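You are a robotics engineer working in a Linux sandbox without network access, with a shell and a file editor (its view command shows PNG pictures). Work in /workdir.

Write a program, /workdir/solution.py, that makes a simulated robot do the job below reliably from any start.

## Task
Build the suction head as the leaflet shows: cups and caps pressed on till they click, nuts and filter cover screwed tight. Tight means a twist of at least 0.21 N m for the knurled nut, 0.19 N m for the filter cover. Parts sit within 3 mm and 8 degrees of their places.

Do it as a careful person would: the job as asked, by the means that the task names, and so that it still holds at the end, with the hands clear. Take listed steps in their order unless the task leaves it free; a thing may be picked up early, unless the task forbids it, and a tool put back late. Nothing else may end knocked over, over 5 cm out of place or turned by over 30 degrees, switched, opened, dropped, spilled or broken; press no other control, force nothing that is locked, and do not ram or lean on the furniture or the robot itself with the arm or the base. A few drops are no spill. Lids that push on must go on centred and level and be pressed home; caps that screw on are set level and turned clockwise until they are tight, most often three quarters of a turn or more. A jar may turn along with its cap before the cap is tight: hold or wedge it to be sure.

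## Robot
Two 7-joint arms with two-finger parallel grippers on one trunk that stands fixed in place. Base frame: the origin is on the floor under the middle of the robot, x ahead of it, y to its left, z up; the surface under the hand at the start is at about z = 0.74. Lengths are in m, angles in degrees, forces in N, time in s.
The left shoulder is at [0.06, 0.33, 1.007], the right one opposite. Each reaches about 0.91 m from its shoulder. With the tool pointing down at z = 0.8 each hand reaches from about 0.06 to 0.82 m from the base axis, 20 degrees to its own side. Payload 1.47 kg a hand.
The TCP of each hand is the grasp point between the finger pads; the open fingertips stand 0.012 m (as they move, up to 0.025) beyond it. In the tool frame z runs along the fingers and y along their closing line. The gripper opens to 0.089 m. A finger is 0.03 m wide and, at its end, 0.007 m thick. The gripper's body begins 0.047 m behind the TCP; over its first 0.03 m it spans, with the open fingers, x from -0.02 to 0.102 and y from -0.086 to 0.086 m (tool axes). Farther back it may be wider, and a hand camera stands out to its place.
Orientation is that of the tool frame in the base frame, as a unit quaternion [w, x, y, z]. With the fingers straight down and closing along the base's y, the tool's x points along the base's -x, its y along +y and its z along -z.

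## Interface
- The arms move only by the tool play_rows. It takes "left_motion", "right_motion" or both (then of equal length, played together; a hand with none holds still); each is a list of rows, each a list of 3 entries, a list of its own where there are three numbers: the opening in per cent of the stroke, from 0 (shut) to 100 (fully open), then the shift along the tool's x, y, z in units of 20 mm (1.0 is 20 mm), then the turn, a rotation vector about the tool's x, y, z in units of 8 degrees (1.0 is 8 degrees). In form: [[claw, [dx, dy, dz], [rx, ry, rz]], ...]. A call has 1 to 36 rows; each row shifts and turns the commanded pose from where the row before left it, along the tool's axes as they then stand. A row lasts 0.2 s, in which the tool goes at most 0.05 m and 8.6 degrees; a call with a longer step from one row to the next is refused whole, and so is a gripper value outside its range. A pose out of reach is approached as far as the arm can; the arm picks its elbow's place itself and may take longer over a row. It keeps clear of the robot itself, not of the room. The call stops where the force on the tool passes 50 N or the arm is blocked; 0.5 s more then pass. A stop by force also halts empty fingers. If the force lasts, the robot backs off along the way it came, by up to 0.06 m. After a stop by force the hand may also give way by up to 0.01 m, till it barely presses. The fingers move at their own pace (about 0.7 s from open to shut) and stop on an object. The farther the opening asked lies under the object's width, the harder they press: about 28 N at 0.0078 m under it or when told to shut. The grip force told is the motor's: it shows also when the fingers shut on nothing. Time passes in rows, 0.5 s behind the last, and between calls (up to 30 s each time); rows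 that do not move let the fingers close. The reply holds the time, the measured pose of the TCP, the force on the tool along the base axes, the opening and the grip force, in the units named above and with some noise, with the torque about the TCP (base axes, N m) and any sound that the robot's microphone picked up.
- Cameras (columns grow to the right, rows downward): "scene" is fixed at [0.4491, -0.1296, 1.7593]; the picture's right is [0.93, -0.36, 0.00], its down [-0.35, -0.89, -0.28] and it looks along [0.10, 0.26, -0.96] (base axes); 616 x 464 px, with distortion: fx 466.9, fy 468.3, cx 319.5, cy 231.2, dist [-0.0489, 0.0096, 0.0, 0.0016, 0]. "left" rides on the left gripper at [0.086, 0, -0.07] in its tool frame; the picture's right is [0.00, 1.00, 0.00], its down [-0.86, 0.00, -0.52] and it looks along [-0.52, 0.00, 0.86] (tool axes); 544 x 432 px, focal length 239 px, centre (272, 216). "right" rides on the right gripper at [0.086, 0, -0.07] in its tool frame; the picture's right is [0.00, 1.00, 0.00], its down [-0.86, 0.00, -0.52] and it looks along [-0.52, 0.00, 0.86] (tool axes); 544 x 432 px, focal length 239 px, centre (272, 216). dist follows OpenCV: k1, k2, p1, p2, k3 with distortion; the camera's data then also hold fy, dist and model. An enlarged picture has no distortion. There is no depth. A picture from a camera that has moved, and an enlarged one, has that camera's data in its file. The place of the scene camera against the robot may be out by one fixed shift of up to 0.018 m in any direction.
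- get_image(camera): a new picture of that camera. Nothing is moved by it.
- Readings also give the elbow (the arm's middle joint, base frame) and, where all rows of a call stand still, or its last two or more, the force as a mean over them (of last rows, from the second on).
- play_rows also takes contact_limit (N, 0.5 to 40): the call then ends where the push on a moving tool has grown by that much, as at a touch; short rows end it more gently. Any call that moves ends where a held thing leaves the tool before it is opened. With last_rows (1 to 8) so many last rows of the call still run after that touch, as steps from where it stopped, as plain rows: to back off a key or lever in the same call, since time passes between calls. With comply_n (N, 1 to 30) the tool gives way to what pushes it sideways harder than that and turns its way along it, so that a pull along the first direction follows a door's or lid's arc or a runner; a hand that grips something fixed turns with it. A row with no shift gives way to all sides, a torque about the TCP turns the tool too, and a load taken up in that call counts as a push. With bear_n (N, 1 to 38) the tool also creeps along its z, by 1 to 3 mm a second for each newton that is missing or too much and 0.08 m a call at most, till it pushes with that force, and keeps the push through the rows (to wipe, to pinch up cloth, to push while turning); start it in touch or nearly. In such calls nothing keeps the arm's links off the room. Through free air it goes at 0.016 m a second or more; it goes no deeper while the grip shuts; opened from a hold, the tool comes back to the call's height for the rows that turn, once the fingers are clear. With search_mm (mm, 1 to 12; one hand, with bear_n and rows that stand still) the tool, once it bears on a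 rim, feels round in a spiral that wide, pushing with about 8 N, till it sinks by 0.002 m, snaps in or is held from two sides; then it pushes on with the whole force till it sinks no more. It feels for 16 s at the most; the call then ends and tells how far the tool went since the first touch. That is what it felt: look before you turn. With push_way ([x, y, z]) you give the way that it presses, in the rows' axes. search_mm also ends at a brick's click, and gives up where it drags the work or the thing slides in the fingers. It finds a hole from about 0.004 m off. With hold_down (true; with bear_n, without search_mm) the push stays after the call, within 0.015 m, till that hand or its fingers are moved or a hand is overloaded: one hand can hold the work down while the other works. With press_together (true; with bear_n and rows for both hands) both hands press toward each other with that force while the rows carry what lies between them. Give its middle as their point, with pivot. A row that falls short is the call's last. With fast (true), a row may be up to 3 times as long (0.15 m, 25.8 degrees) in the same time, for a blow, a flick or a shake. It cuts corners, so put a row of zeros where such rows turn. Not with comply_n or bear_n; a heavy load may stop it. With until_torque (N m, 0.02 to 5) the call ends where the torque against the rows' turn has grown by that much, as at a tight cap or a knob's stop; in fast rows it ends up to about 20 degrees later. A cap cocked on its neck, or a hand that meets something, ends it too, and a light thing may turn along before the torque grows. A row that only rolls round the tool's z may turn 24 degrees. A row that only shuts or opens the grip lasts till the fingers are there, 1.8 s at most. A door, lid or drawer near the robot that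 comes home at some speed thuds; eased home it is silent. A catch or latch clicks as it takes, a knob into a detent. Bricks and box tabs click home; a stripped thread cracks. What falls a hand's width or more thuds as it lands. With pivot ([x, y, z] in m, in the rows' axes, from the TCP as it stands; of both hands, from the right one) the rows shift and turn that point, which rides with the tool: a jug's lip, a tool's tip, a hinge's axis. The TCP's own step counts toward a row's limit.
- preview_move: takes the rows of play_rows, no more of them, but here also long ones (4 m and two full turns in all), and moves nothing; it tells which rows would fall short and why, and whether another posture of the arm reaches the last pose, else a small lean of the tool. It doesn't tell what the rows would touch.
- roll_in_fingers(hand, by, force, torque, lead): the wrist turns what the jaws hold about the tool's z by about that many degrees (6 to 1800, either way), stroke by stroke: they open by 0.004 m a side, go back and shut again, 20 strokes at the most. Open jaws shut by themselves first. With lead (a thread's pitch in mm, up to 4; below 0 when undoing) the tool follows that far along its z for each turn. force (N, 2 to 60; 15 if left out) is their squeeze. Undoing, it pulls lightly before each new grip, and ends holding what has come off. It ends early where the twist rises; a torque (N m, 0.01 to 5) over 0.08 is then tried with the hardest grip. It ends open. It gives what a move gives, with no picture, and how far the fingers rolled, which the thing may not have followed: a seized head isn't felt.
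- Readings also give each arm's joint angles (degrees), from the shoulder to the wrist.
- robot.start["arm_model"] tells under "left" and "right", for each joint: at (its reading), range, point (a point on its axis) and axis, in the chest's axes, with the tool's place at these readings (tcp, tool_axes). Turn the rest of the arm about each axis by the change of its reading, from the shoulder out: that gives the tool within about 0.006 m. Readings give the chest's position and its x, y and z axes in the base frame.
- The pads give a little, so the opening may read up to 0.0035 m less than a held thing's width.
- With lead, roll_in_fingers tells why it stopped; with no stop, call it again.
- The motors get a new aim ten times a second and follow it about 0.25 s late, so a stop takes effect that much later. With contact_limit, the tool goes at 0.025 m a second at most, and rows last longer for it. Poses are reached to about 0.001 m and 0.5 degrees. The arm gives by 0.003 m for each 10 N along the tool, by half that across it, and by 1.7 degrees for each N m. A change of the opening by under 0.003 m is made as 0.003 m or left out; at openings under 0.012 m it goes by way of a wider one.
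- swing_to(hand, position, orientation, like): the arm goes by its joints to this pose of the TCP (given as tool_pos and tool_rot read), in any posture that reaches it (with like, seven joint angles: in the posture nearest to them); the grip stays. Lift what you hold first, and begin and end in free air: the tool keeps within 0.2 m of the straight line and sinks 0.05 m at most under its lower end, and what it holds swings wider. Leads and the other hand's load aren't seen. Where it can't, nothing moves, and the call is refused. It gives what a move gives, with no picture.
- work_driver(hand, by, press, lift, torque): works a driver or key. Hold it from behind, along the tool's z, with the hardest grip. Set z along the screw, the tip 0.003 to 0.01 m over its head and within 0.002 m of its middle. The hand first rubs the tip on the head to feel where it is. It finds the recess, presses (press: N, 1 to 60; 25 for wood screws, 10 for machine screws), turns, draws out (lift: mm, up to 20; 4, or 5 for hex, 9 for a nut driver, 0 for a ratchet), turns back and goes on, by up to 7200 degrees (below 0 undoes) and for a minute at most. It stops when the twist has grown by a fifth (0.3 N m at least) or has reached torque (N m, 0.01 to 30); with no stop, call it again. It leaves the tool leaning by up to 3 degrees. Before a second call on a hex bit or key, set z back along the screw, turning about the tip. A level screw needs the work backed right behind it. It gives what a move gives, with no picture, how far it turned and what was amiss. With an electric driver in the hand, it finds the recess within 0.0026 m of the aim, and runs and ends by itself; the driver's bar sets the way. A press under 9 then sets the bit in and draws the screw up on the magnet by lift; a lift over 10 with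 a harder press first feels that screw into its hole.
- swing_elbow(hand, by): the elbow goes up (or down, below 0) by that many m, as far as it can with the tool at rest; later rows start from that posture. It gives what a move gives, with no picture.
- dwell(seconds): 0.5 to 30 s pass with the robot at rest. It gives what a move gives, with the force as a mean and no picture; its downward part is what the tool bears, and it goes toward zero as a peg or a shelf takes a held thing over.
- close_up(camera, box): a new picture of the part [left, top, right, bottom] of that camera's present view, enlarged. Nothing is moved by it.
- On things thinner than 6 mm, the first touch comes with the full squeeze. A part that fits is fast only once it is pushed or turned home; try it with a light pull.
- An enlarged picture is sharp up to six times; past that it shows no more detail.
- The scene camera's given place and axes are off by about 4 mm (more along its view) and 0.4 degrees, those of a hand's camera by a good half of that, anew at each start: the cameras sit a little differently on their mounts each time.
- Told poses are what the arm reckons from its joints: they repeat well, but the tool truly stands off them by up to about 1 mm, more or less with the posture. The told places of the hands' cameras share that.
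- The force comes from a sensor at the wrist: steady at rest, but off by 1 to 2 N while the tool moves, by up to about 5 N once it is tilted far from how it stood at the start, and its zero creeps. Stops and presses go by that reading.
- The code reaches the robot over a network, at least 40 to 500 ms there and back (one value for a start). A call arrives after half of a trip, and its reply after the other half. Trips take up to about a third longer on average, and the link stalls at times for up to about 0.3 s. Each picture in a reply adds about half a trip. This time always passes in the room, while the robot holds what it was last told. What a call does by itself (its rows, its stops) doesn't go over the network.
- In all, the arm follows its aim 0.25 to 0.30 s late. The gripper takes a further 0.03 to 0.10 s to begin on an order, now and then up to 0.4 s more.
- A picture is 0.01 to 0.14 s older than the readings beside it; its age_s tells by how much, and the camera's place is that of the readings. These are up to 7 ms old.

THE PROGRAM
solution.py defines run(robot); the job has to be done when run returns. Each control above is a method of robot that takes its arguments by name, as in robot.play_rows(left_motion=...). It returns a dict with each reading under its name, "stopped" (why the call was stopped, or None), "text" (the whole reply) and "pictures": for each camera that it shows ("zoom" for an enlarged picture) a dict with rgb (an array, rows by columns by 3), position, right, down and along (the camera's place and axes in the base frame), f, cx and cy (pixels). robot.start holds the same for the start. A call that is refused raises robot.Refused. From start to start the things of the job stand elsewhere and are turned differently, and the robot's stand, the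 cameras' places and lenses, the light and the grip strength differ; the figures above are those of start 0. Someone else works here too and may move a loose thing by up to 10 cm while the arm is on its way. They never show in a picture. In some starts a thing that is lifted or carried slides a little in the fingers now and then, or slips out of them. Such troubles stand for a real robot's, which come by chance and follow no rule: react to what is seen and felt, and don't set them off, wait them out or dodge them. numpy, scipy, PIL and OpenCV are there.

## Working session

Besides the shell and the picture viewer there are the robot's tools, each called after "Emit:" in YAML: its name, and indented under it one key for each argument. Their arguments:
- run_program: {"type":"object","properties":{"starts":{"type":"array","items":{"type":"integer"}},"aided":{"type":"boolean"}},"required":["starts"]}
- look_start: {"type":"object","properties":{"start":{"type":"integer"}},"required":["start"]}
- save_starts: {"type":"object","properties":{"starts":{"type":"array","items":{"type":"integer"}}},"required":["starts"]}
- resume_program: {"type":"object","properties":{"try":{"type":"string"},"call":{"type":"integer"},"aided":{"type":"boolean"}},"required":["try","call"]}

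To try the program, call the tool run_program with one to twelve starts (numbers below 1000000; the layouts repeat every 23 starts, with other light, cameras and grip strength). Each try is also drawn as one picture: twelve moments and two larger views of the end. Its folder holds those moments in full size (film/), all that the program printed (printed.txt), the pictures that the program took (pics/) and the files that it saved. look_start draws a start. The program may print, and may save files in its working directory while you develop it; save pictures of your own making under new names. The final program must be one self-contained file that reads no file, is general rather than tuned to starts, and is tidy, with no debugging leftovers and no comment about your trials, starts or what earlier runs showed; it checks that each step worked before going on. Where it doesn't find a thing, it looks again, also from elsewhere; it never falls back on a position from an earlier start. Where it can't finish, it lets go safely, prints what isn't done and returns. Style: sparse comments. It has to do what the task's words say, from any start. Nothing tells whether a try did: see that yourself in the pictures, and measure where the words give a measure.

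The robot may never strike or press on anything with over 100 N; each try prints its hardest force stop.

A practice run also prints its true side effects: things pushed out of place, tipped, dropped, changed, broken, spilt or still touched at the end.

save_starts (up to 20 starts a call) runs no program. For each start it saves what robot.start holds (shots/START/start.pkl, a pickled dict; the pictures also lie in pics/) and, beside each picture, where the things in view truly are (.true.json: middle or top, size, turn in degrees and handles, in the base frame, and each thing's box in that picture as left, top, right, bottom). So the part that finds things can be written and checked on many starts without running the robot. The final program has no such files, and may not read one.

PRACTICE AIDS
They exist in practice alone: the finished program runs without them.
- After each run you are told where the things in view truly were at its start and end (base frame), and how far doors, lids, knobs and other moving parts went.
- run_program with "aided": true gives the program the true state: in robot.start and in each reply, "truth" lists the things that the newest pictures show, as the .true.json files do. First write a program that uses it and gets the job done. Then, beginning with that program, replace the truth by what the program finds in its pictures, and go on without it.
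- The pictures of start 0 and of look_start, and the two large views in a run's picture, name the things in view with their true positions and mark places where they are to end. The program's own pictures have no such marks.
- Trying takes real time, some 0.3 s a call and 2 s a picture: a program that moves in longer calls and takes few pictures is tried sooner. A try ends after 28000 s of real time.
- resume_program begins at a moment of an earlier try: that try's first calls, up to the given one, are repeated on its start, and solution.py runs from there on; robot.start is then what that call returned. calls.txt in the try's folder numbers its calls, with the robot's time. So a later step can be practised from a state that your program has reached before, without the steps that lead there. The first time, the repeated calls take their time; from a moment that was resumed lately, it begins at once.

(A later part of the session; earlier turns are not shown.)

```bash
cd /workdir && cat src/b_vision.py
```

```text
# ---------------------------------------------------------------- seeing

WAYS = np.array([(np.cos(a), np.sin(a)) for a in np.arange(32) * np.pi / 16])


def finger_boxes(gap):
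    tip = FINGERTIP - 0.013 * (max(gap - 0.025, 0) / 0.064) ** 2
    y = gap / 2
    for s in (-1, 1):
        yield grid((-0.015, 0.015), (s * y, s * (y + 0.007)), (tip - 0.014, tip))
        yield grid((-0.015, 0.015), (s * y, s * (y + 0.0135)), (tip - 0.04, tip - 0.014))
        yield np.vstack([grid((-0.02, 0.02), (s * y, s * (y + 0.022)), (tip - 0.034,)),
                         grid((-0.02, 0.02), (0, s * (y + 0.05)), (-0.05,))])


class Camera:
    """A hand camera: the error of its mount and the colour that the table has in it."""

    def __init__(self):
        self.mount = np.zeros(6)
        self.slack = 0.006
        self.wood = None


class View:
    def __init__(self, picture, camera, tool, gap):
        self.picture, self.camera, self.tool, self.gap = picture, camera, tool, gap
        self.f = float(picture['f'])
        self.middle = np.array([picture['cx'], picture['cy']]) - 0.5
        self.shape = picture['rgb'].shape[:2]
        self.pixel = max(1.0, self.f / 400)
        self.remount(camera.mount)

    def remount(self, mount):
        """Places the camera by the tool's pose, so that what is seen and where the hand goes agree."""
        p, R = self.tool
        self.position = p + R @ (CAMERA + mount[3:])
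        self.axes = R @ CAMERA_AXES @ Rotation.from_rotvec(mount[:3]).as_matrix()

    def project(self, points):
        d = (points - self.position) @ self.axes
        return self.middle + self.f * d[..., :2] / np.maximum(d[..., 2:], 0.01)

    def hit(self, uv, z):
        d = ((uv - self.middle) / self.f) @ self.axes[:, :2].T + self.axes[:, 2]
        return self.position + d * (z - self.position[2]) / np.minimum(d[..., 2:], -0.01)

    def scale(self, point):
        """Metres per pixel at that point."""
        return max((point - self.position) @ self.axes[:, 2], 0.01) / self.f

    def sample(self, image, points, outside=0):
        u, v = np.moveaxis(np.rint(self.project(points)).astype(int), -1, 0)
        h, w = self.shape
        inside = (u >= 0) & (u < w) & (v >= 0) & (v < h)
        return np.where(inside, image[v.clip(0, h - 1), u.clip(0, w - 1)], outside)

    def cover(self, solids, grow=0.0):
        """Mask of the convex hulls of these point sets, each widened by `grow` metres."""
        mask = np.zeros(self.shape, np.uint8)
        for points in solids:
            hull = cv2.convexHull(np.rint(self.project(points).clip(-9000, 9000)).astype(np.int32))
            cv2.fillConvexPoly(mask, hull, 1)
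            width = int(2 * grow / self.scale(points.mean(0)))
            if width:
                cv2.polylines(mask, [hull], True, 1, min(width, 250))
        return mask > 0

    @cached_property
    def logs(self):
        smooth = cv2.GaussianBlur(self.picture['rgb'].astype(np.float32), (0, 0), 0.6 * self.pixel)
        r, g, b = np.moveaxis(np.log(smooth + 5), -1, 0)
        return np.dstack([r - g, b - g, g])

    def table_colour(self):
        return np.median(self.logs[~self.fingers()], axis=0)

    @cached_property
    def tint(self):
        d = self.logs - self.camera.wood
        return np.degrees(np.arctan2(d[..., 1], d[..., 0])), np.hypot(d[..., 0], d[..., 1])

    def coloured(self, hue, strength):
        h, s = self.tint
        return ((h - hue[0]) % 360 < hue[1] - hue[0]) & (s > strength[0]) & (s < strength[1])

    def fingers(self):
        p, R = self.tool
        return self.cover([p + box @ R.T for box in finger_boxes(self.gap)], self.camera.slack)

    def blobs(self, mask, least):
        """Pixel coordinates of each patch of at least that area, largest first."""
        size = int(2 * self.pixel)
        mask = cv2.morphologyEx(mask.astype(np.uint8), cv2.MORPH_OPEN, np.ones((size | 1,) * 2, np.uint8)) \
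            if self.pixel > 1 else mask.astype(np.uint8)
        n, labels, stats, _ = cv2.connectedComponentsWithStats(mask)
        order = sorted((i for i in range(1, n) if stats[i, 4] >= least), key=lambda i: -stats[i, 4])
        return [np.argwhere(labels == i)[:, ::-1].astype(float) for i in order]


class Outline:
    """How far a patch reaches in each direction, and where that is its own edge, not a hidden one."""

    def __init__(self, view, pixels, hidden):
        self.view = view
        hull = cv2.convexHull(pixels.astype(np.float32))[:, 0]
        reach = hull @ WAYS.T
        self.reach = reach.max(0) + 0.5
        self.middle, self.area = pixels.mean(0), len(pixels)
        hidden = cv2.dilate(np.pad(hidden, 1, constant_values=True).astype(np.uint8),
                            np.ones((int(4 * view.pixel) | 1,) * 2, np.uint8))
        u, v = hull[reach.argmax(0)].astype(int).T
        self.free = hidden[v + 1, u + 1] == 0

    def misfit(self, part, swell=0.0):
        def reach(model):
            return (self.view.project(part.points(model)) @ WAYS.T).max(0) + swell

        outer = reach(part.kind.outer)
        inner = outer if part.kind.inner is None or not part.ready else reach(part.kind.inner)
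        inner = np.where(self.free, inner, -np.inf)
        slack = np.minimum(outer - self.reach, 8) * self.free
        return np.clip(self.reach, inner, outer) - self.reach + 0.05 * slack

    def fit(self, make, start):
        """The best part from make(parameters); its doubt is the misfit that is left, in metres."""
        blur = self.view.pixel

        def residuals(x):
            return np.append(self.misfit(make(x[:-1]), x[-1]), 1.5 * x[-1])

        x = least_squares(residuals, np.append(start, 0.0), loss='soft_l1', f_scale=blur, x_scale='jac',
                          max_nfev=25, ftol=1e-3).x
        part = make(x[:-1])
        part.doubt = np.sqrt((residuals(x) ** 2).sum() / max(self.free.sum(), 1)) * self.view.scale(part.centre)
        return part


def is_reversed(view, cap):
    """Whether the end of a cap that faces the camera belies its pose: only the mouth has a dark bore."""
    slant = cap.frame[:, 2] @ (view.position - cap.centre) / norm(view.position - cap.centre)
    end, red = np.sign(slant) * cap.kind.height / 2, view.logs[..., 0] + view.logs[..., 2]
    middle = np.percentile(view.sample(red, cap.points(revolve([(0.0015, end), (0.0032, end)], 12))), 20)
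    rim = np.median(view.sample(red, cap.points(revolve([(0.0062, end)], 12))))
    return abs(slant) > 0.35 and (middle < rim - 0.31) == (slant > 0)


def identify(outline, kind, floor):
    """The resting pose of this kind of part that explains the outline, or None."""
    view = outline.view
    middle = view.hit(outline.middle, floor + kind.height / 2)
    scale = view.scale(middle)
    span = (outline.reach[:16] + outline.reach[16:]) * scale
    size = norm(np.ptp(kind.outer, axis=0))
    if outline.free.sum() < 11 or not 0.3 * size < span.max() < 1.5 * size:
        return None

    def posed(tip, yaw=None):
        if yaw is None:
            return outline.fit(lambda x: resting(kind, x, 0, tip, floor), middle[:2])
        return outline.fit(lambda x: resting(kind, x[:2], x[2], tip, floor), [*middle[:2], yaw])

    long_way = bearing(view.hit(outline.middle + 5 * WAYS[span.argmax()], middle[2]) - middle)
    limit = 0.0005 + 0.6 * scale
    if kind is BAR:
        found = [posed(0, long_way), posed(90, long_way)]
    else:
        found = [posed(0)]
        if kind.sided:
            found.append(posed(180))
        if kind is CAP or found[0].doubt > 0.6 * limit:
            turns = (0, 180) if kind is CAP else (0, 90, 180, 270) if kind.sided else (0, 90)
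            found += [posed(kind.lies_at, long_way + turn) for turn in turns]
    best = min(found, key=lambda p: p.doubt + (0 if p.ready or kind is CAP else 0.3 * limit))
    footprint = np.minimum(*(np.ptp(view.project(best.points()), axis=0),) * 2).prod()
    if best.doubt > limit or outline.area < 0.12 * footprint:
        return None
    if kind is CAP and is_reversed(view, best):
        best = found[found.index(best) ^ 1]
    best.doubt += scale * (0.3 + 3 * (1 - outline.free.mean()))
    return best


def find_plate(views):
    """A first guess at the plate from its brass nipples and its longer end."""
    spots = []
    for view in views:
        for pixels in view.blobs(view.coloured((-120, -50), (0.3, 9)) & ~view.fingers(), 12):
            point = view.hit(pixels.mean(0), PLATE_TOP + 0.01)
            if len(pixels) * view.scale(point) ** 2 < 0.0008:
                spots.append(point[:2])
    spots = np.array(spots).reshape(-1, 2)
    marks = np.vstack([NIPPLES, PIN])
    ends = grid((-0.04, -0.02, 0.02, 0.04), (-0.172, -0.16, 0.16, 0.172))
    metal = [view.coloured(**PALE) & ~view.fingers() for view in views]
    best, most = None, 5.0
    for a, b in itertools.permutations(spots, 2):
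        if abs(norm(b - a) - 0.12) > 0.012:
            continue
        yaw = bearing(b - a) - 90
        for side in (0.03, -0.03):
            plate = Plate((a + b) / 2 + side * about('z', yaw)[:2, 0], yaw)
            off = norm(plate.at(marks, 0)[:, None, :2] - spots).min(1)
            shows = np.any([v.sample(m, plate.at(ends, PLATE_TOP)) for v, m in zip(views, metal)], axis=0)
            score = np.clip(1.2 - off / 0.015, 0, 1).sum() - 3 * np.mean(shows * np.sign(ends[:, 1]))
            if score > most:
                best, most = plate, score
    return best


def find_bores(view, plate):
    """(nipple number, pixel) of each dark bore that shows inside its brass rim."""
    brass = view.coloured((-120, -45), (0.22, 9))
    tips = plate.at(NIPPLES, NIPPLE_TIP)
    found = []
    for pixels in view.blobs(ndimage.binary_fill_holes(brass) & ~brass, 12):
        point = view.hit(pixels.mean(0), NIPPLE_TIP)
        across = 2 * np.sqrt(len(pixels) / np.pi) * view.scale(point)
        spread = np.linalg.eigvalsh(np.cov(pixels.T))
        compact = len(pixels) / (4 * np.pi * np.sqrt(spread.prod()) + 1e-9)
        i = norm(tips - point).argmin()
        if norm(tips[i] - point) < 0.016 and 0.003 < across < 0.006 and compact > 0.93 and spread[0] > 0.3 * spread[1]:
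            found.append((i, pixels.mean(0)))
    return found


def calibrate(sightings, plate):
    """Camera mount, plate and typical error in pixels from (view, bores) taken all round the plate."""
    def residuals(x):
        tips = Plate(x[6:8], x[8]).at(NIPPLES, NIPPLE_TIP)
        out = []
        for view, bores in sightings:
            view.remount(x[:6])
            out += [view.project(tips[i]) - uv for i, uv in bores]
        return np.concatenate(out + [x[:3] / 0.004 * 0.3, x[3:6] / 0.003 * 0.3])

    best = least_squares(residuals, [0] * 6 + [*plate.xy, plate.yaw], loss='soft_l1', f_scale=0.5, x_scale='jac')
    return best.x[:6], Plate(best.x[6:8], best.x[8]), np.median(np.abs(best.fun[:-6]))


def find_leaflet(views, plate):
    """The longest straight edge of paper behind the plate."""
    xs, ys = np.arange(plate.xy[0] + 0.12, 1.15, 0.002), np.arange(-0.6, 0.6, 0.005)
    points = grid(ys, xs, (TABLE,))[:, [1, 0, 2]].reshape(len(ys), len(xs), 3)
    edge = []
    for view in views:
        bright = view.logs[..., 2] > view.camera.wood[2] - 0.5
        paper = view.sample(view.coloured((90, 180), (0.08, 0.45)) & bright & ~view.fingers(), points)
        paper = ndimage.binary_opening(paper, np.ones((3, 3)))
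        edge += [points[i, row.argmax()] for i, row in enumerate(paper) if row.any() and not row[0]]
    edge = np.array(edge).reshape(-1, 3)
    best = edge[:0]
    for slope in np.arange(-0.4, 0.4, 0.01):
        offset = edge[:, 0] - slope * edge[:, 1]
        near = np.abs(offset[:, None] - offset) < 0.004
        if len(edge) and near.sum(1).max() > len(best):
            best = edge[near[near.sum(1).argmax()]]
    if len(best) < 30:
        return None
    line = np.polyfit(best[:, 1], best[:, 0], 1)
    ends = np.percentile(best[:, 1], (1, 99)) + (-0.012, 0.012)
    return Leaflet(np.c_[np.polyval(line, ends) - 0.002, ends, [TABLE] * 2])


def relief(view, region):
    """What stands out by its edges from a smooth surface."""
    slope = ndimage.gaussian_gradient_magnitude(view.logs[..., 2], 0.7 * view.pixel) * view.pixel
    edges = ndimage.binary_closing((slope > 0.012) & region, iterations=2)
    return ndimage.binary_erosion(ndimage.binary_fill_holes(edges), iterations=2)


def find_patches(view, plate, leaflet, fitted, stray):
    """(kind, outline, whether it shows over the plate) of each patch that may be a loose part."""
    slack = view.camera.slack
    known = view.fingers() | view.cover([part.points() for part in fitted], slack + 0.001)
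    block = view.cover([plate.block(), plate.foot()], slack)
    face = view.cover([plate.face(0.002)])
    paper = view.cover([leaflet.sheet()] if leaflet else [], slack)
    pins = view.cover(plate.pins(), slack)
    size, least = int(3 * view.pixel) | 1, 20 * view.pixel ** 2
    colours = {kind: ndimage.binary_opening(view.coloured(kind.hue, kind.strength), np.ones((size, size)))
               for kind in (BAR, NUT, CAP, CUP, FILTER)}
    for kind in KINDS:
        others = np.any([mask for k, mask in colours.items() if k is not kind], axis=0)
        barred = known | pins if kind in (NUT, FILTER) else known
        if kind not in colours:
            barred = known | pins | ndimage.binary_dilation(others, iterations=size)
            if kind is stray:
                bare = face & ~barred & ~view.cover([plate.boss()], slack)
                for pixels in view.blobs(relief(view, bare), 3 * least)[:8]:
                    yield kind, Outline(view, pixels, ~bare), True
            barred = barred | block | paper
        for pixels in view.blobs(view.coloured(kind.hue, kind.strength) & ~barred, least)[:25]:
            u, v = pixels.astype(int).T
            over = face[v, u].mean() > 0.1
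            yield kind, Outline(view, pixels, barred | others | pins | (block & ~over)), over


def fit_freely(outlines, kind, guess):
    """The pose of a part, however it leans, from its outlines in several views; or None."""
    def make(x):
        return Part(kind, x[:3], Rotation.from_rotvec(x[3:]).as_matrix(), propped=True)

    def residuals(x):
        return np.concatenate([outline.misfit(make(x)) for outline in outlines])

    turns = (Rotation.from_euler('xyz', (25, 15, 10), degrees=True) * Rotation.create_group('T')).as_rotvec()
    best = min((least_squares(residuals, [*guess, *turn], loss='soft_l1', x_scale=[0.01] * 3 + [1] * 3, max_nfev=40)
                for turn in turns), key=lambda fit: fit.cost)
    part = make(best.x)
    part.doubt = np.sqrt((best.fun ** 2).sum() / sum(outline.free.sum() for outline in outlines)) \
        * outlines[-1].view.scale(part.centre)
    return part if part.doubt < 0.0012 and TABLE - 0.004 < part.bottom < 0.83 else None


def slide_in_fingers(view, load, lookalikes):
    """How far a held part shows off its place between the fingers, in metres."""
    p, R = view.tool
    hidden = view.fingers() | view.cover(lookalikes, 0.002) | ~view.cover([load.moved(p, R).points()], 0.012)
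    patches = view.blobs(view.coloured(load.kind.hue, load.kind.strength) & ~hidden, 200)
    if not patches:
        return 0.0
    squashed = R * (1, min(1, (view.gap + 0.002) / load.kind.width), 1)
    part = Outline(view, patches[0], hidden).fit(lambda x: load.moved(p + x[0] * R[:, 0], squashed), [0.0])
    return (part.seen_from(p, R).centre - load.centre)[0]


def share_seen(view, part):
    """The share of a part's near side that has the part's colour."""
    kind = part.kind
    if kind is BAR:
        points = part.points(grid((-0.047, -0.02, 0, 0.02, 0.047), (-0.008, 0, 0.008), (0.008,)))
    else:
        across = np.linspace(-1, 1, 5) * (0.002 if kind is RING else 0.25 * kind.width)
        heights = (-0.022, -0.019, -0.016) if kind is COVER else kind.height * np.array([0.1, 0.25, 0.4])
        near = about('z', bearing(view.position - part.centre))
        points = part.centre + grid(((0.48 if kind is COVER else 0.36) * kind.width,), across, heights) @ near.T
    dark = view.logs[..., 2] < view.camera.wood[2] - 0.8
    return view.sample(dark if kind is COVER else view.coloured(kind.hue, kind.strength), points).mean()
```

```bash
cd /workdir && cat src/c_arm.py src/d_plan.py
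```

```text
# ---------------------------------------------------------------- moving

class Chain:
    """Kinematics of one arm."""

    def __init__(self, start, side):
        model = start['arm_model'][side]
        axes, chest = np.array(start['chest axes']).T, np.array(start['chest position'])
        self.sign = 1 if side == 'left' else -1
        self.shoulder = chest + axes @ (0.06, 0.33 * self.sign, 0)
        self.zero, self.limits = np.array(model['at']), np.array(model['range'])
        self.pivots = np.array(model['point']) @ axes.T + chest
        self.axes = np.array(model['axis']) @ axes.T
        self.axes /= norm(self.axes)[:, None]
        self.tcp = axes @ model['tcp'] + chest
        self.tool = Rotation.from_matrix(axes @ np.array(model['tool_axes']).T).as_matrix()

    def forward(self, q):
        turns = Rotation.from_rotvec(self.axes * np.radians(q - self.zero)[:, None]).as_matrix()
        R, t, pivots, axes = np.eye(3), np.zeros(3), [], []
        for turn, pivot, axis in zip(turns, self.pivots, self.axes):
            pivots.append(R @ pivot + t)
            axes.append(R @ axis)
            R, t = R @ turn, t + R @ (pivot - turn @ pivot)
        return R @ self.tcp + t, R @ self.tool, np.array(pivots), np.array(axes)

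    def stretch(self, p, R):
        """Distance from the shoulder to the wrist; the straight arm spans 0.649."""
        d = p - 0.269 * R[:, 2] - self.shoulder
        along = d @ R[:, 2]
        return np.hypot(along, norm(d - along * R[:, 2]) - 0.076)

    def solve(self, p, R, seed=None):
        """Joint angles with the elbow up and away from all limits, or None."""
        if seed is None:
            seed = np.array([-self.sign * bearing(p - 0.269 * R[:, 2] - self.shoulder), 20, 0, 90, 0, 70, 0])
            _, now, _, axes = self.forward(seed)
            seed[6] = bearing(now.T @ R[:, 0]) * np.sign(axes[6] @ now[:, 2])
        q, free = np.array(seed, float), [0, 1, 3, 4, 5, 6]
        for _ in range(40):
            at, now, pivots, axes = self.forward(q)
            error = np.r_[p - at, 0.3 * Rotation.from_matrix(R @ now.T).as_rotvec()]
            if norm(error) < 2e-4:
                q[6] = (q[6] + 180) % 360 - 180
                inside = (q > self.limits[:, 0] + 6).all() and (q < self.limits[:, 1] - 6).all()
                return q if inside and q[3] > 33 and abs(q[4]) < 110 else None
            J = np.vstack([np.cross(axes, at - pivots).T, 0.3 * axes.T])[:, free]
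            step = np.degrees(J.T @ np.linalg.solve(J @ J.T + 1e-4 * np.eye(6), error))
            q[free] += step * min(1, 25 / np.abs(step).max())
        return None


@lru_cache(maxsize=64)
def hand_shape(gap):
    """Points on the fingers, and on the rest of the hand, in the tool frame."""
    y, across = gap / 2, np.linspace(-0.015, 0.015, 5)
    finger = [grid(across, (y, y + 0.007), (FINGERTIP, 0.018)),
              grid(across, (y, y + 0.007, y + 0.0135), (0.011,)),
              grid(across, (y, y + 0.0135), (0.003, -0.005))]
    finger += [grid(across * 1.3, (y + out,), (z,)) for out, z in
               ((0.012, -0.009), (0.022, -0.011), (0.03, -0.02), (0.038, -0.03), (0.045, -0.04), (0.05, -0.048))]
    finger = np.vstack(finger)
    rest = [grid(np.linspace(-0.025, 0.025, 5), np.linspace(-0.053, 0.053, 9), (-0.042,)),
            grid((-0.031, 0.031), np.linspace(-0.053, 0.053, 7), (-0.07, -0.1)),
            grid((-0.058,), (-0.025, 0, 0.025), (-0.08, -0.1, -0.123)),
            [(x, side, z) for side in (-0.012, 0.012) for x, z in
             ((0.098, -0.065), (0.11, -0.085), (0.085, -0.075), (0.072, -0.085), (0.055, -0.105))],
            revolve([(0.042, -0.125), (0.042, -0.15), (0.042, -0.18), (0.055, -0.22), (0.06, -0.27)], 12)]
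    return np.vstack([finger, finger * (1, -1, 1)]), np.vstack(rest)


class Link:
    """The robot, its latest readings and the number of clicks heard so far."""

    def __init__(self, robot):
        self.robot, self.readings, self.clicks = robot, robot.start, 0

    def call(self, control, **arguments):
        reply = getattr(self.robot, control)(**arguments)
        if 'left_tool_pos' in reply:
            self.readings = reply
        heard = ' '.join(line for line in reply['text'].splitlines() if 'heard' in line)
        self.clicks += 'snap' in heard or 'click' in heard
        return reply


class Arm:
    def __init__(self, link, side):
        self.link, self.side = link, side
        self.chain = Chain(link.robot.start, side)
        self.camera = Camera()
        self.aim = self.pose
        self.opening = STROKE
        self.load = None        # the held part, in the tool frame
        self.carry = None       # a tool orientation in which the load is the way up that it is to be put
        self.plate = None       # the plate as this arm's own readings place it
        self.parked = False

    def read(self, name):
        return np.array(self.link.readings[f'{self.side}_{name}'], float)

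    @property
    def pose(self):
        w, x, y, z = self.read('tool_rot')
        return self.read('tool_pos'), Rotation.from_quat([x, y, z, w]).as_matrix()

    @property
    def gap(self):
        return float(self.read('finger_gap'))

    @property
    def holding(self):
        return self.gap > 0.008 and self.read('finger_force') > 1.5

    def check_load(self):
        if self.load is not None and not self.holding:
            name, self.load = self.load.kind.name, None
            raise Retry(f'the {name} slipped out of the fingers')

    def play(self, steps, **options):
        claw = float(np.clip(100 * self.opening / STROKE, 0, 100))
        rows = [[claw, (np.asarray(shift) / 0.02).tolist(), (np.degrees(turn) / 8).tolist()] for shift, turn in steps]
        return self.link.call('play_rows', **{f'{self.side}_motion': rows}, **options)

    def move(self, p, R=None, step=0.025, **options):
        """A straight move; tells whether it ran to its end."""
        p0, R0 = self.aim
        R = R0 if R is None else R
        turn = Rotation.from_matrix(R0.T @ R).as_rotvec()
        n = int(np.clip(np.ceil(max(norm(p - p0) / step, np.degrees(norm(turn)) / 7)), 1, 36))
        frames = [R0 @ Rotation.from_rotvec(turn * i / n).as_matrix() for i in range(n)]
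        reply = self.play([(frame.T @ (p - p0) / n, turn / n) for frame in frames], **options)
        self.aim = self.pose if reply['stopped'] else (np.array(p), R)
        self.check_load()
        return not reply['stopped']

    def go(self, p, R=None):
        """A move through free air that makes sure it arrives."""
        R = self.aim[1] if R is None else R
        for _ in range(3):
            if not self.move(p, R):
                raise Retry('the arm met something on its way')
            at, now = self.pose
            if norm(at - p) < 0.0025 and angle_between(now, R) < 1.2:
                return
            self.aim = at, now
        if norm(at - p) > 0.004:
            raise Retry('the arm falls short of its aim')

    def lift(self, by):
        self.move(self.aim[0] + by * UP)
        if norm(self.pose[0] - self.aim[0]) > 0.0025:
            self.aim = self.pose

    def feel(self, p, limit=4.0, step=0.003):
        """Moves toward p till it gets there (True) or something is truly in the way."""
        for again in range(5):
            before = self.pose[0]
            if self.move(p, step=step, contact_limit=limit):
                return True
            if again and norm(self.pose[0] - before) < 0.0008:
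                break
            step = 0.002
        return False

    def grip(self, opening):
        self.opening = opening
        self.play([(np.zeros(3), np.zeros(3))])

    def bear(self, force, rows=6, **options):
        down = self.pose[1].T @ -UP
        self.play([(np.zeros(3), np.zeros(3))] * rows, bear_n=force, push_way=down.tolist(), **options)
        self.aim = self.pose
        self.check_load()

    def swing(self, p, R, q):
        """A move by the joints; tells whether the robot took it on."""
        x, y, z, w = Rotation.from_matrix(R).as_quat()
        try:
            reply = self.link.call('swing_to', hand=self.side, position=p.tolist(), orientation=[w, x, y, z],
                                   like=q.tolist())
        except self.link.robot.Refused:
            return False
        self.aim = self.pose if reply['stopped'] else (np.array(p), R)
        self.parked = False
        self.check_load()
        if reply['stopped']:
            raise Retry('the arm met something on its way')
        return True

    def roll(self, **arguments):
        reply = self.link.call('roll_in_fingers', hand=self.side, **arguments)
        self.aim, self.opening = self.pose, self.gap
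        return abs(reply.get('fingers rolled', 0)), 'twist' in reply['text']

    def look(self, point=None, zoom=2.0):
        """The whole picture, or an enlarged one around a point."""
        self.link.call('dwell', seconds=0.5)
        p, R = self.pose
        if point is None:
            picture = self.link.call('get_image', camera=self.side)['pictures'][self.side]
        else:
            d = (R.T @ (point - p) - CAMERA) @ CAMERA_AXES
            size = np.array([544, 432])
            half = size / 2 / zoom
            middle = np.clip(size / 2 + 239 * d[:2] / max(d[2], 0.01), half, size - half)
            box = np.clip([middle - half, middle + half], 0, size).ravel().tolist()
            picture = self.link.call('close_up', camera=self.side, box=box)['pictures']['zoom']
        return View(picture, self.camera, (p, R), self.gap)


# ---------------------------------------------------------------- planning

YAWS = range(0, 360, 15)
LEANS = (0, 10, -10, 20, -20, 30, -30, 38, 46, 54)
HOVER = 0.06
MARGIN = 0.006      # beside each finger, when they are open round a part


@dataclass
class Seat:
    kind: Kind
    xy: np.ndarray          # on the plate
    home: float             # height of the part's underside when it is fitted
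    rests: float            # where it gets to without being pressed or turned
    rim: float              # where it would stop if it missed
    over: float             # top of what it has to pass over

    def part(self, plate, bottom=None):
        bottom = self.home if bottom is None else bottom
        return Part(self.kind, plate.at(self.xy, bottom + self.kind.height / 2), plate.frame)


SEATS = (
    [Seat(BAR, STUDS.mean(0), 0.778, 0.778, PIN_TIP, PIN_TIP)]
    + [Seat(NUT, xy, 0.794, 0.7996, PIN_TIP, PIN_TIP) for xy in STUDS]
    + [Seat(CAP, xy, 0.783, 0.785, NIPPLE_TIP, NIPPLE_TIP) for xy in NIPPLES[:2]]
    + [Seat(RING, xy, 0.783, 0.783, NIPPLE_TIP, NIPPLE_TIP) for xy in NIPPLES[2:]]
    + [Seat(CUP, xy, 0.795, 0.798, NIPPLE_TIP, NIPPLE_TIP) for xy in NIPPLES[2:]]
    + [Seat(FILTER, PIN, 0.787, 0.787, PIN_TIP, PIN_TIP),
       Seat(COVER, PIN, 0.7785, 0.7845, 0.787, 0.821)])


@dataclass
class Pose:
    arm: Arm
    p: np.ndarray
    R: np.ndarray
    cost: float = 0.0
    gap: float = 0.0
    part: Part = None       # the part where it is taken or put
    load: Part = None       # the same part in the tool frame
    carry: np.ndarray = None


class Bench:
    """What is known to stand on the table."""

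    def __init__(self):
        self.plate = self.leaflet = None
        self.loose, self.fitted, self.overviews = [], [], []
        self.unconfirmed = []   # parts that a closer look did not show
        self.stray = None       # the kind of part that has been dropped, and may be anywhere
        self.clues = []         # outlines of that kind which no resting pose explains

    def missing(self):
        known = [part.kind for part in self.loose + self.fitted]
        return [kind for kind in KINDS if known.count(kind) < kind.count]

    def in_sight(self, view, part):
        others = [other.points() for other in self.loose + self.fitted if other is not part]
        solids = others + ([self.plate.block()] if part.bottom < TABLE + 0.01 else [])
        hidden = view.fingers() | view.cover(solids, 0.002)
        return not view.sample(hidden, part.points(), True).any()

    def in_reach(self, point):
        on_paper = self.leaflet and self.leaflet.distance(point[None])[0] < 0.004
        return 0.15 < point[0] < 1.0 and abs(point[1]) < 0.7 and not on_paper

    def is_clue(self, outline):
        view, point = outline.view, outline.view.hit(outline.middle, PLATE_TOP - 0.01)
        u, v = outline.middle.astype(int)
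        area = outline.area * view.scale(point) ** 2 / np.sort(np.ptp(self.stray.outer, axis=0))[1:].prod()
        return 0.2 < area < 1.6 and outline.free.sum() > 10 and self.in_reach(point) \
            and not view.cover([part.points() for part in self.loose], 0.003)[v, u]

    def find_parts(self, view):
        found = []
        lost = self.stray in self.missing() or any(part.astray for part in self.loose)
        stray = self.stray if lost else None
        for kind, outline, over in find_patches(view, self.plate, self.leaflet, self.fitted, stray):
            floors = [TABLE] * int(not over) + [PLATE_TOP] * (kind is stray)
            parts = [part for part in (identify(outline, kind, floor) for floor in floors) if part
                     and self.in_reach(part.centre) and not (part.astray and self.plate.outside(part.centre))]
            if parts:
                found.append(min(parts, key=lambda part: part.doubt))
            elif kind is stray and self.is_clue(outline):
                self.clues.append(outline)
        return found

    def update(self, view):
        """Brings the loose parts in line with a view; returns those that it shows."""
        found = self.find_parts(view)
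        gone = [part for part in self.loose if view.scale(part.centre) < 0.001 and self.in_sight(view, part)]
        shown = []
        for new in sorted(found, key=lambda part: part.doubt):
            near = [old for old in self.loose if norm(old.centre - new.centre) < 0.45 * (old.kind.width + new.kind.width)]
            old = min(near, key=lambda part: part.doubt, default=None)
            if old in shown or old and old.kind is not new.kind and old.doubt < new.doubt:
                continue
            if view.scale(new.centre) > 0.0005:
                if sum(part.kind is new.kind and norm(part.centre - new.centre) < 0.015 for part in self.unconfirmed) > 2:
                    continue
                if old and old.kind is new.kind and new.doubt > 1.5 * old.doubt \
                        and norm(old.centre - new.centre) < 2 * new.doubt + 0.001:
                    new = old
            self.loose = [part for part in self.loose if part not in near] + [new]
            shown.append(new)
        self.loose = [part for part in self.loose if part in shown or part not in gone]
        return shown

    def obstacles(self, without=None):
        posts = [post for part in self.loose + self.fitted if part is not without for post in part.posts()]
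        for marks, radius, top in ((NIPPLES, 0.005, NIPPLE_TIP), (NIPPLES, 0.0098, 0.783), (STUDS, 0.004, PIN_TIP),
                                   ([PIN], 0.004, PIN_TIP), ([PIN], 0.018, 0.787),
                                   ([(0, PLATE_LOW[1])], 0.02, 0.76)):
            posts += [(x, y, radius, top) for x, y, _ in self.plate.at(marks, 0)]
        return np.array(posts)

    def distances(self, points, posts):
        """From a set of points to the plate, the leaflet and each post near by."""
        low, high = points.min(0), points.max(0)
        posts = posts[((posts[:, :2] > low[:2] - 0.05) & (posts[:, :2] < high[:2] + 0.05)).all(1)]
        beside = np.maximum(norm(points[:, None, :2] - posts[:, :2]) - posts[:, 2], 0)
        to_posts = np.hypot(beside, np.maximum(points[:, 2:] - posts[:, 3], 0)).min(0)
        to_plate = np.hypot(self.plate.outside(points), np.maximum(points[:, 2] - PLATE_TOP, 0)).min()
        to_leaflet = self.leaflet.distance(points).min() - 0.003 if self.leaflet else 1.0
        return np.r_[to_posts, to_plate, to_leaflet]

    def crowding(self, pose, posts):
        """A cost for how close the hand comes to things; infinite where it would touch."""
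        fingers, rest = (pose.p + points @ pose.R.T for points in hand_shape(round(pose.gap, 3)))
        room = np.r_[self.distances(fingers, posts), self.distances(rest, posts) - 0.006]
        if room.min() < 0.0012 or rest[:, 2].min() < TABLE + 0.01:
            return np.inf
        return 3 * (np.clip(1 - room / 0.012, 0, 1) ** 2).sum()

    def is_table(self, xy):
        ring = np.array([*xy, TABLE]) + revolve([(0.07, 0)], 16)
        return np.any([view.sample(view.tint[1] < 0.2, ring) for view in self.overviews], axis=0).mean() > 0.8


def grasp_pose(arm, part, yaw, lean, turn=0, side_lean=0, shift=0.0, rise=0.0, margin=MARGIN):
    """Fingers round a resting part, which is to be put down after leaning `turn` degrees more."""
    level, way = facing(yaw, lean), facing(yaw)[:, 0]
    R = Rotation.from_rotvec(way * np.radians(side_lean)).as_matrix() @ level if side_lean else level
    gap = min(np.ptp(part.points() @ level[:, 1]) + 2 * margin, STROKE)
    tips = grid((-0.015, 0.015), (-gap / 2 - 0.007, gap / 2 + 0.007), (FINGERTIP,))
    p = part.centre - R @ (-0.012 * np.clip(lean / 45, -1, 1), 0, FINGERTIP) + shift * way
    low = part.lying or part.propped or turn or side_lean
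    p[2] = part.bottom + rise + (0.0018 if low else part.kind.hold_at) - (tips @ R[2]).min()
    carry = facing(yaw, lean + turn)
    if turn:
        up = (carry @ R.T)[2]
        spare = ((p + tips @ R.T) @ up).min() - (part.points() @ up).min()
        p += up * (0.0025 - spare)
        if part.lying:
            beyond = (part.centre - p) @ R[:, 2] - FINGERTIP - 0.002
            p -= up * max(beyond, 0) / abs(R[:, 2] @ up)
    load = Part(part.kind, R.T @ (part.centre - p), level.T @ part.frame)
    return Pose(arm, p, R, abs(lean) / 10 + abs(side_lean) / 3, gap, part, load, carry)


def bite(grasp):
    """How much of the part's line of contact lies between the pads."""
    part = grasp.part.seen_from(grasp.p, grasp.R)
    line = part.frame[:, 0] * np.ptp(BAR.outer[:, 0]) if part.kind is BAR else part.frame[:, 2] * part.kind.height
    if abs(line[1]) > 0.7 * norm(line):
        line = np.array([part.kind.width, 0, 0])
    x, _, z = (part.centre + np.outer(np.linspace(-0.5, 0.5, 40), line)).T
    return norm(line) * np.mean((np.abs(x) < 0.013) & (-0.005 < z) & (z < FINGERTIP - 0.001))


class Planner:
    def __init__(self, bench, arms):
        self.bench, self.arms = bench, arms
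        self.barred = []

    def bar(self, pose):
        self.barred.append((pose.arm.side, pose.p, pose.R))

    def ranked(self, poses, without=None, sight=False):
        """Those of the poses that are clear and in reach, from above too; the best first."""
        posts = self.bench.obstacles(without)
        rated = []
        for pose in poses:
            arm = pose.arm
            stretch = max(arm.chain.stretch(pose.p + rise * UP, pose.R) for rise in (0, HOVER))
            if stretch > 0.648 or any(side == arm.side and norm(p - pose.p) < 0.02 and angle_between(R, pose.R) < 20
                                      for side, p, R in self.barred):
                continue
            p, R = arm.aim
            there = norm(p - pose.p - HOVER * UP) < 0.03 and angle_between(R, pose.R) < 7
            pose.cost += self.bench.crowding(pose, posts) + max(stretch - 0.62, 0) * 50 + max(0.25 - stretch, 0) * 20 \
                + angle_between(R, pose.R) / 400 + 0.3 * arm.parked - 0.5 * there
            if sight and pose.cost < np.inf:
                ray = np.linspace(pose.part.centre, pose.p + HOVER * UP + pose.R @ CAMERA, 16)[1:9]
                pose.cost += 2 * np.clip(1 - self.bench.distances(ray, posts).min() / pose.part.kind.width, 0, 1)
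            if pose.cost < np.inf:
                rated.append(pose)
        for pose in sorted(rated, key=lambda pose: pose.cost):
            low = pose.arm.chain.solve(pose.p, pose.R)
            high = None if low is None else pose.arm.chain.solve(pose.p + HOVER * UP, pose.R, low)
            if high is not None and np.abs(high - low).max() < 35:
                yield pose

    def best(self, poses, **options):
        return next(self.ranked(poses, **options), None)

    @staticmethod
    def square_yaws(part):
        """Tool yaws at which the fingers close across the part."""
        if part.kind is BAR or part.lying:
            yaw = bearing(part.frame[:, 0 if part.kind is BAR else 2])
            return [yaw, yaw + 180]
        return YAWS

    def seat_pose(self, arm, load, carry, seat):
        goal = seat.part(arm.plate)
        if seat.kind is BAR:
            yaw = arm.plate.yaw - bearing(carry @ load.frame[:, 0])
            yaws = [yaw, yaw + 180]
        else:
            yaws = YAWS
        gap = np.ptp(load.points()[:, 1]) + 0.01
        frames = [about('z', yaw) @ carry for yaw in yaws]
        return self.best(Pose(arm, goal.centre - R @ load.centre, R, 0, gap, goal, load, carry) for R in frames)

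    def grasp_to_fit(self, part, seat):
        """A grasp from which the part can go straight onto its seat."""
        found = []
        for leans in ((0,),) if part.kind.screws else ((0,), (6, -6), (12, -12), (18,)):
            if any(cost < abs(leans[0]) / 10 + 1 for cost, _ in found):
                break
            for arm, lean in itertools.product(self.arms, leans):
                grasp = self.best((grasp_pose(arm, part, yaw, lean) for yaw in self.square_yaws(part)),
                                  without=part, sight=True)
                place = grasp and self.seat_pose(arm, grasp.load, grasp.carry, seat)
                if place:
                    found.append((grasp.cost + place.cost, grasp))
        return min(found, key=lambda entry: entry[0])[1] if found else None

    def grasp_to_turn(self, part):
        """A grasp from which a quarter turn stands the part up, or lays an upturned one down."""
        poses = []
        tilt = part.kind.lies_at if part.lying else 90
        for arm, yaw in itertools.product(self.arms, self.square_yaws(part)):
            for lean, turn in ((60, -tilt), (53, -tilt), (-30, tilt), (-37, tilt)):
                pose = grasp_pose(arm, part, yaw, lean, turn)
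                pose.cost = 1.0 * (turn > 0) + 0.5 * (lean in (53, -37))
                if not (part.lying and part.kind.sided) or (pose.carry @ pose.load.frame)[2, 2] > 0.5:
                    poses.append(pose)
        return self.best(poses, without=part, sight=True)

    def grasp_to_shift(self, part):
        """Any grasp that gets the part to a better place: also off its middle, askew or end to end."""
        skews, shifts, side_leans, dear = [(0, 0)], [0.005, 0.01], [0], 170
        if part.kind is BAR:
            shifts, side_leans, dear = [0.02, 0.038], [0, -7, 7, -13, 13], 30
        elif part.lying:
            skews += [(90, 1), (13, 1.5), (-13, 1.5), (78, 3), (102, 3)]
            shifts += [0.014, 0.018, 0.022]
        offsets = grid([0, *shifts, *np.negative(shifts)], side_leans, (0, 0.007, 0.014) if part.astray else (0,))
        poses = []
        for arm, yaw, (skew, cost), lean in itertools.product(self.arms, self.square_yaws(part), skews, LEANS):
            if arm.chain.stretch(part.centre, facing(yaw + skew, lean)) > 0.75:
                continue
            for shift, side_lean, rise in offsets:
                pose = grasp_pose(arm, part, yaw + skew, lean, 0, side_lean, shift, rise, 0.0045)
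                pose.cost += cost + dear * abs(shift) + 100 * rise
                if bite(pose) > 0.0055:
                    poses.append(pose)
        return self.best(poses, without=part, sight=not part.propped)

    def grasp_onward(self, part, seat):
        if part.propped:
            return None
        return self.grasp_to_fit(part, seat) if part.ready else self.grasp_to_turn(part)

    def next_grasp(self, parts, seat, shifted):
        """The next grasp toward filling the seat and whether it leads straight there, or None."""
        options = []
        for part in parts:
            grasp = self.grasp_onward(part, seat)
            if grasp and grasp.cost < 3.5:
                return grasp, part.ready
            if grasp:
                options.append((grasp.cost, grasp, part.ready))
        for part in parts:
            grasp = self.grasp_to_shift(part)
            if grasp:
                options.append((grasp.cost + 1.5 * (1 + shifted), grasp, False))
        return min(options, key=lambda option: option[0])[1:] if options else None

    def spots(self, start, seat):
        """Free places on the table, handy to the seat; the best first."""
        goal = self.bench.plate.at(seat.xy, TABLE)
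        helper = min(self.arms, key=lambda arm: norm(arm.chain.shoulder - goal))
        posts = self.bench.obstacles()
        rated = []
        for spot in grid(np.arange(0.3, 0.7, 0.025), np.arange(-0.5, 0.51, 0.025), (TABLE,)):
            reach = norm((spot - helper.chain.shoulder)[:2])
            room = min((norm(posts[:, :2] - spot[:2]) - posts[:, 2]).min(), self.bench.plate.outside(spot) - 0.02)
            if 0.33 < reach < 0.66 and room > (0.075 if seat.kind is BAR else 0.04):
                rated.append((norm(spot - start) + norm(spot - goal) + 2 * abs(reach - 0.5) - 8 * min(room, 0.1), spot))
        chosen = []
        for _, spot in sorted(rated, key=lambda entry: entry[0]):
            if all(norm(spot - other) > 0.045 for other in chosen) and self.bench.is_table(spot[:2]):
                chosen.append(spot)
                yield spot

    def table_pose(self, arm, load, carry, seat, start):
        """Where to put a held part down so that the next step is possible."""
        gap = min(np.ptp(load.points()[:, 1]) + 2 * MARGIN, STROKE)
        fingers = hand_shape(round(gap, 3))[0]
        options = []
        for spot in itertools.islice(self.spots(start, seat), 10):
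            poses = []
            for yaw in range(0, 360, 30):
                R = about('z', yaw) @ carry
                p = spot - R @ load.centre
                p[2] = TABLE - min((load.points() @ R[2]).min(), (fingers @ R[2]).min())
                poses.append(Pose(arm, p, R, 0, gap, load.moved(p, R), load, carry))
            for pose in itertools.islice(self.ranked(poses), 12 if poses[0].part.lying else 2):
                onward = self.grasp_onward(pose.part, seat)
                pose.cost += onward.cost if onward else 100
                options.append(pose)
                if pose.cost < 2:
                    return pose
        return min(options, key=lambda pose: pose.cost, default=None)
```

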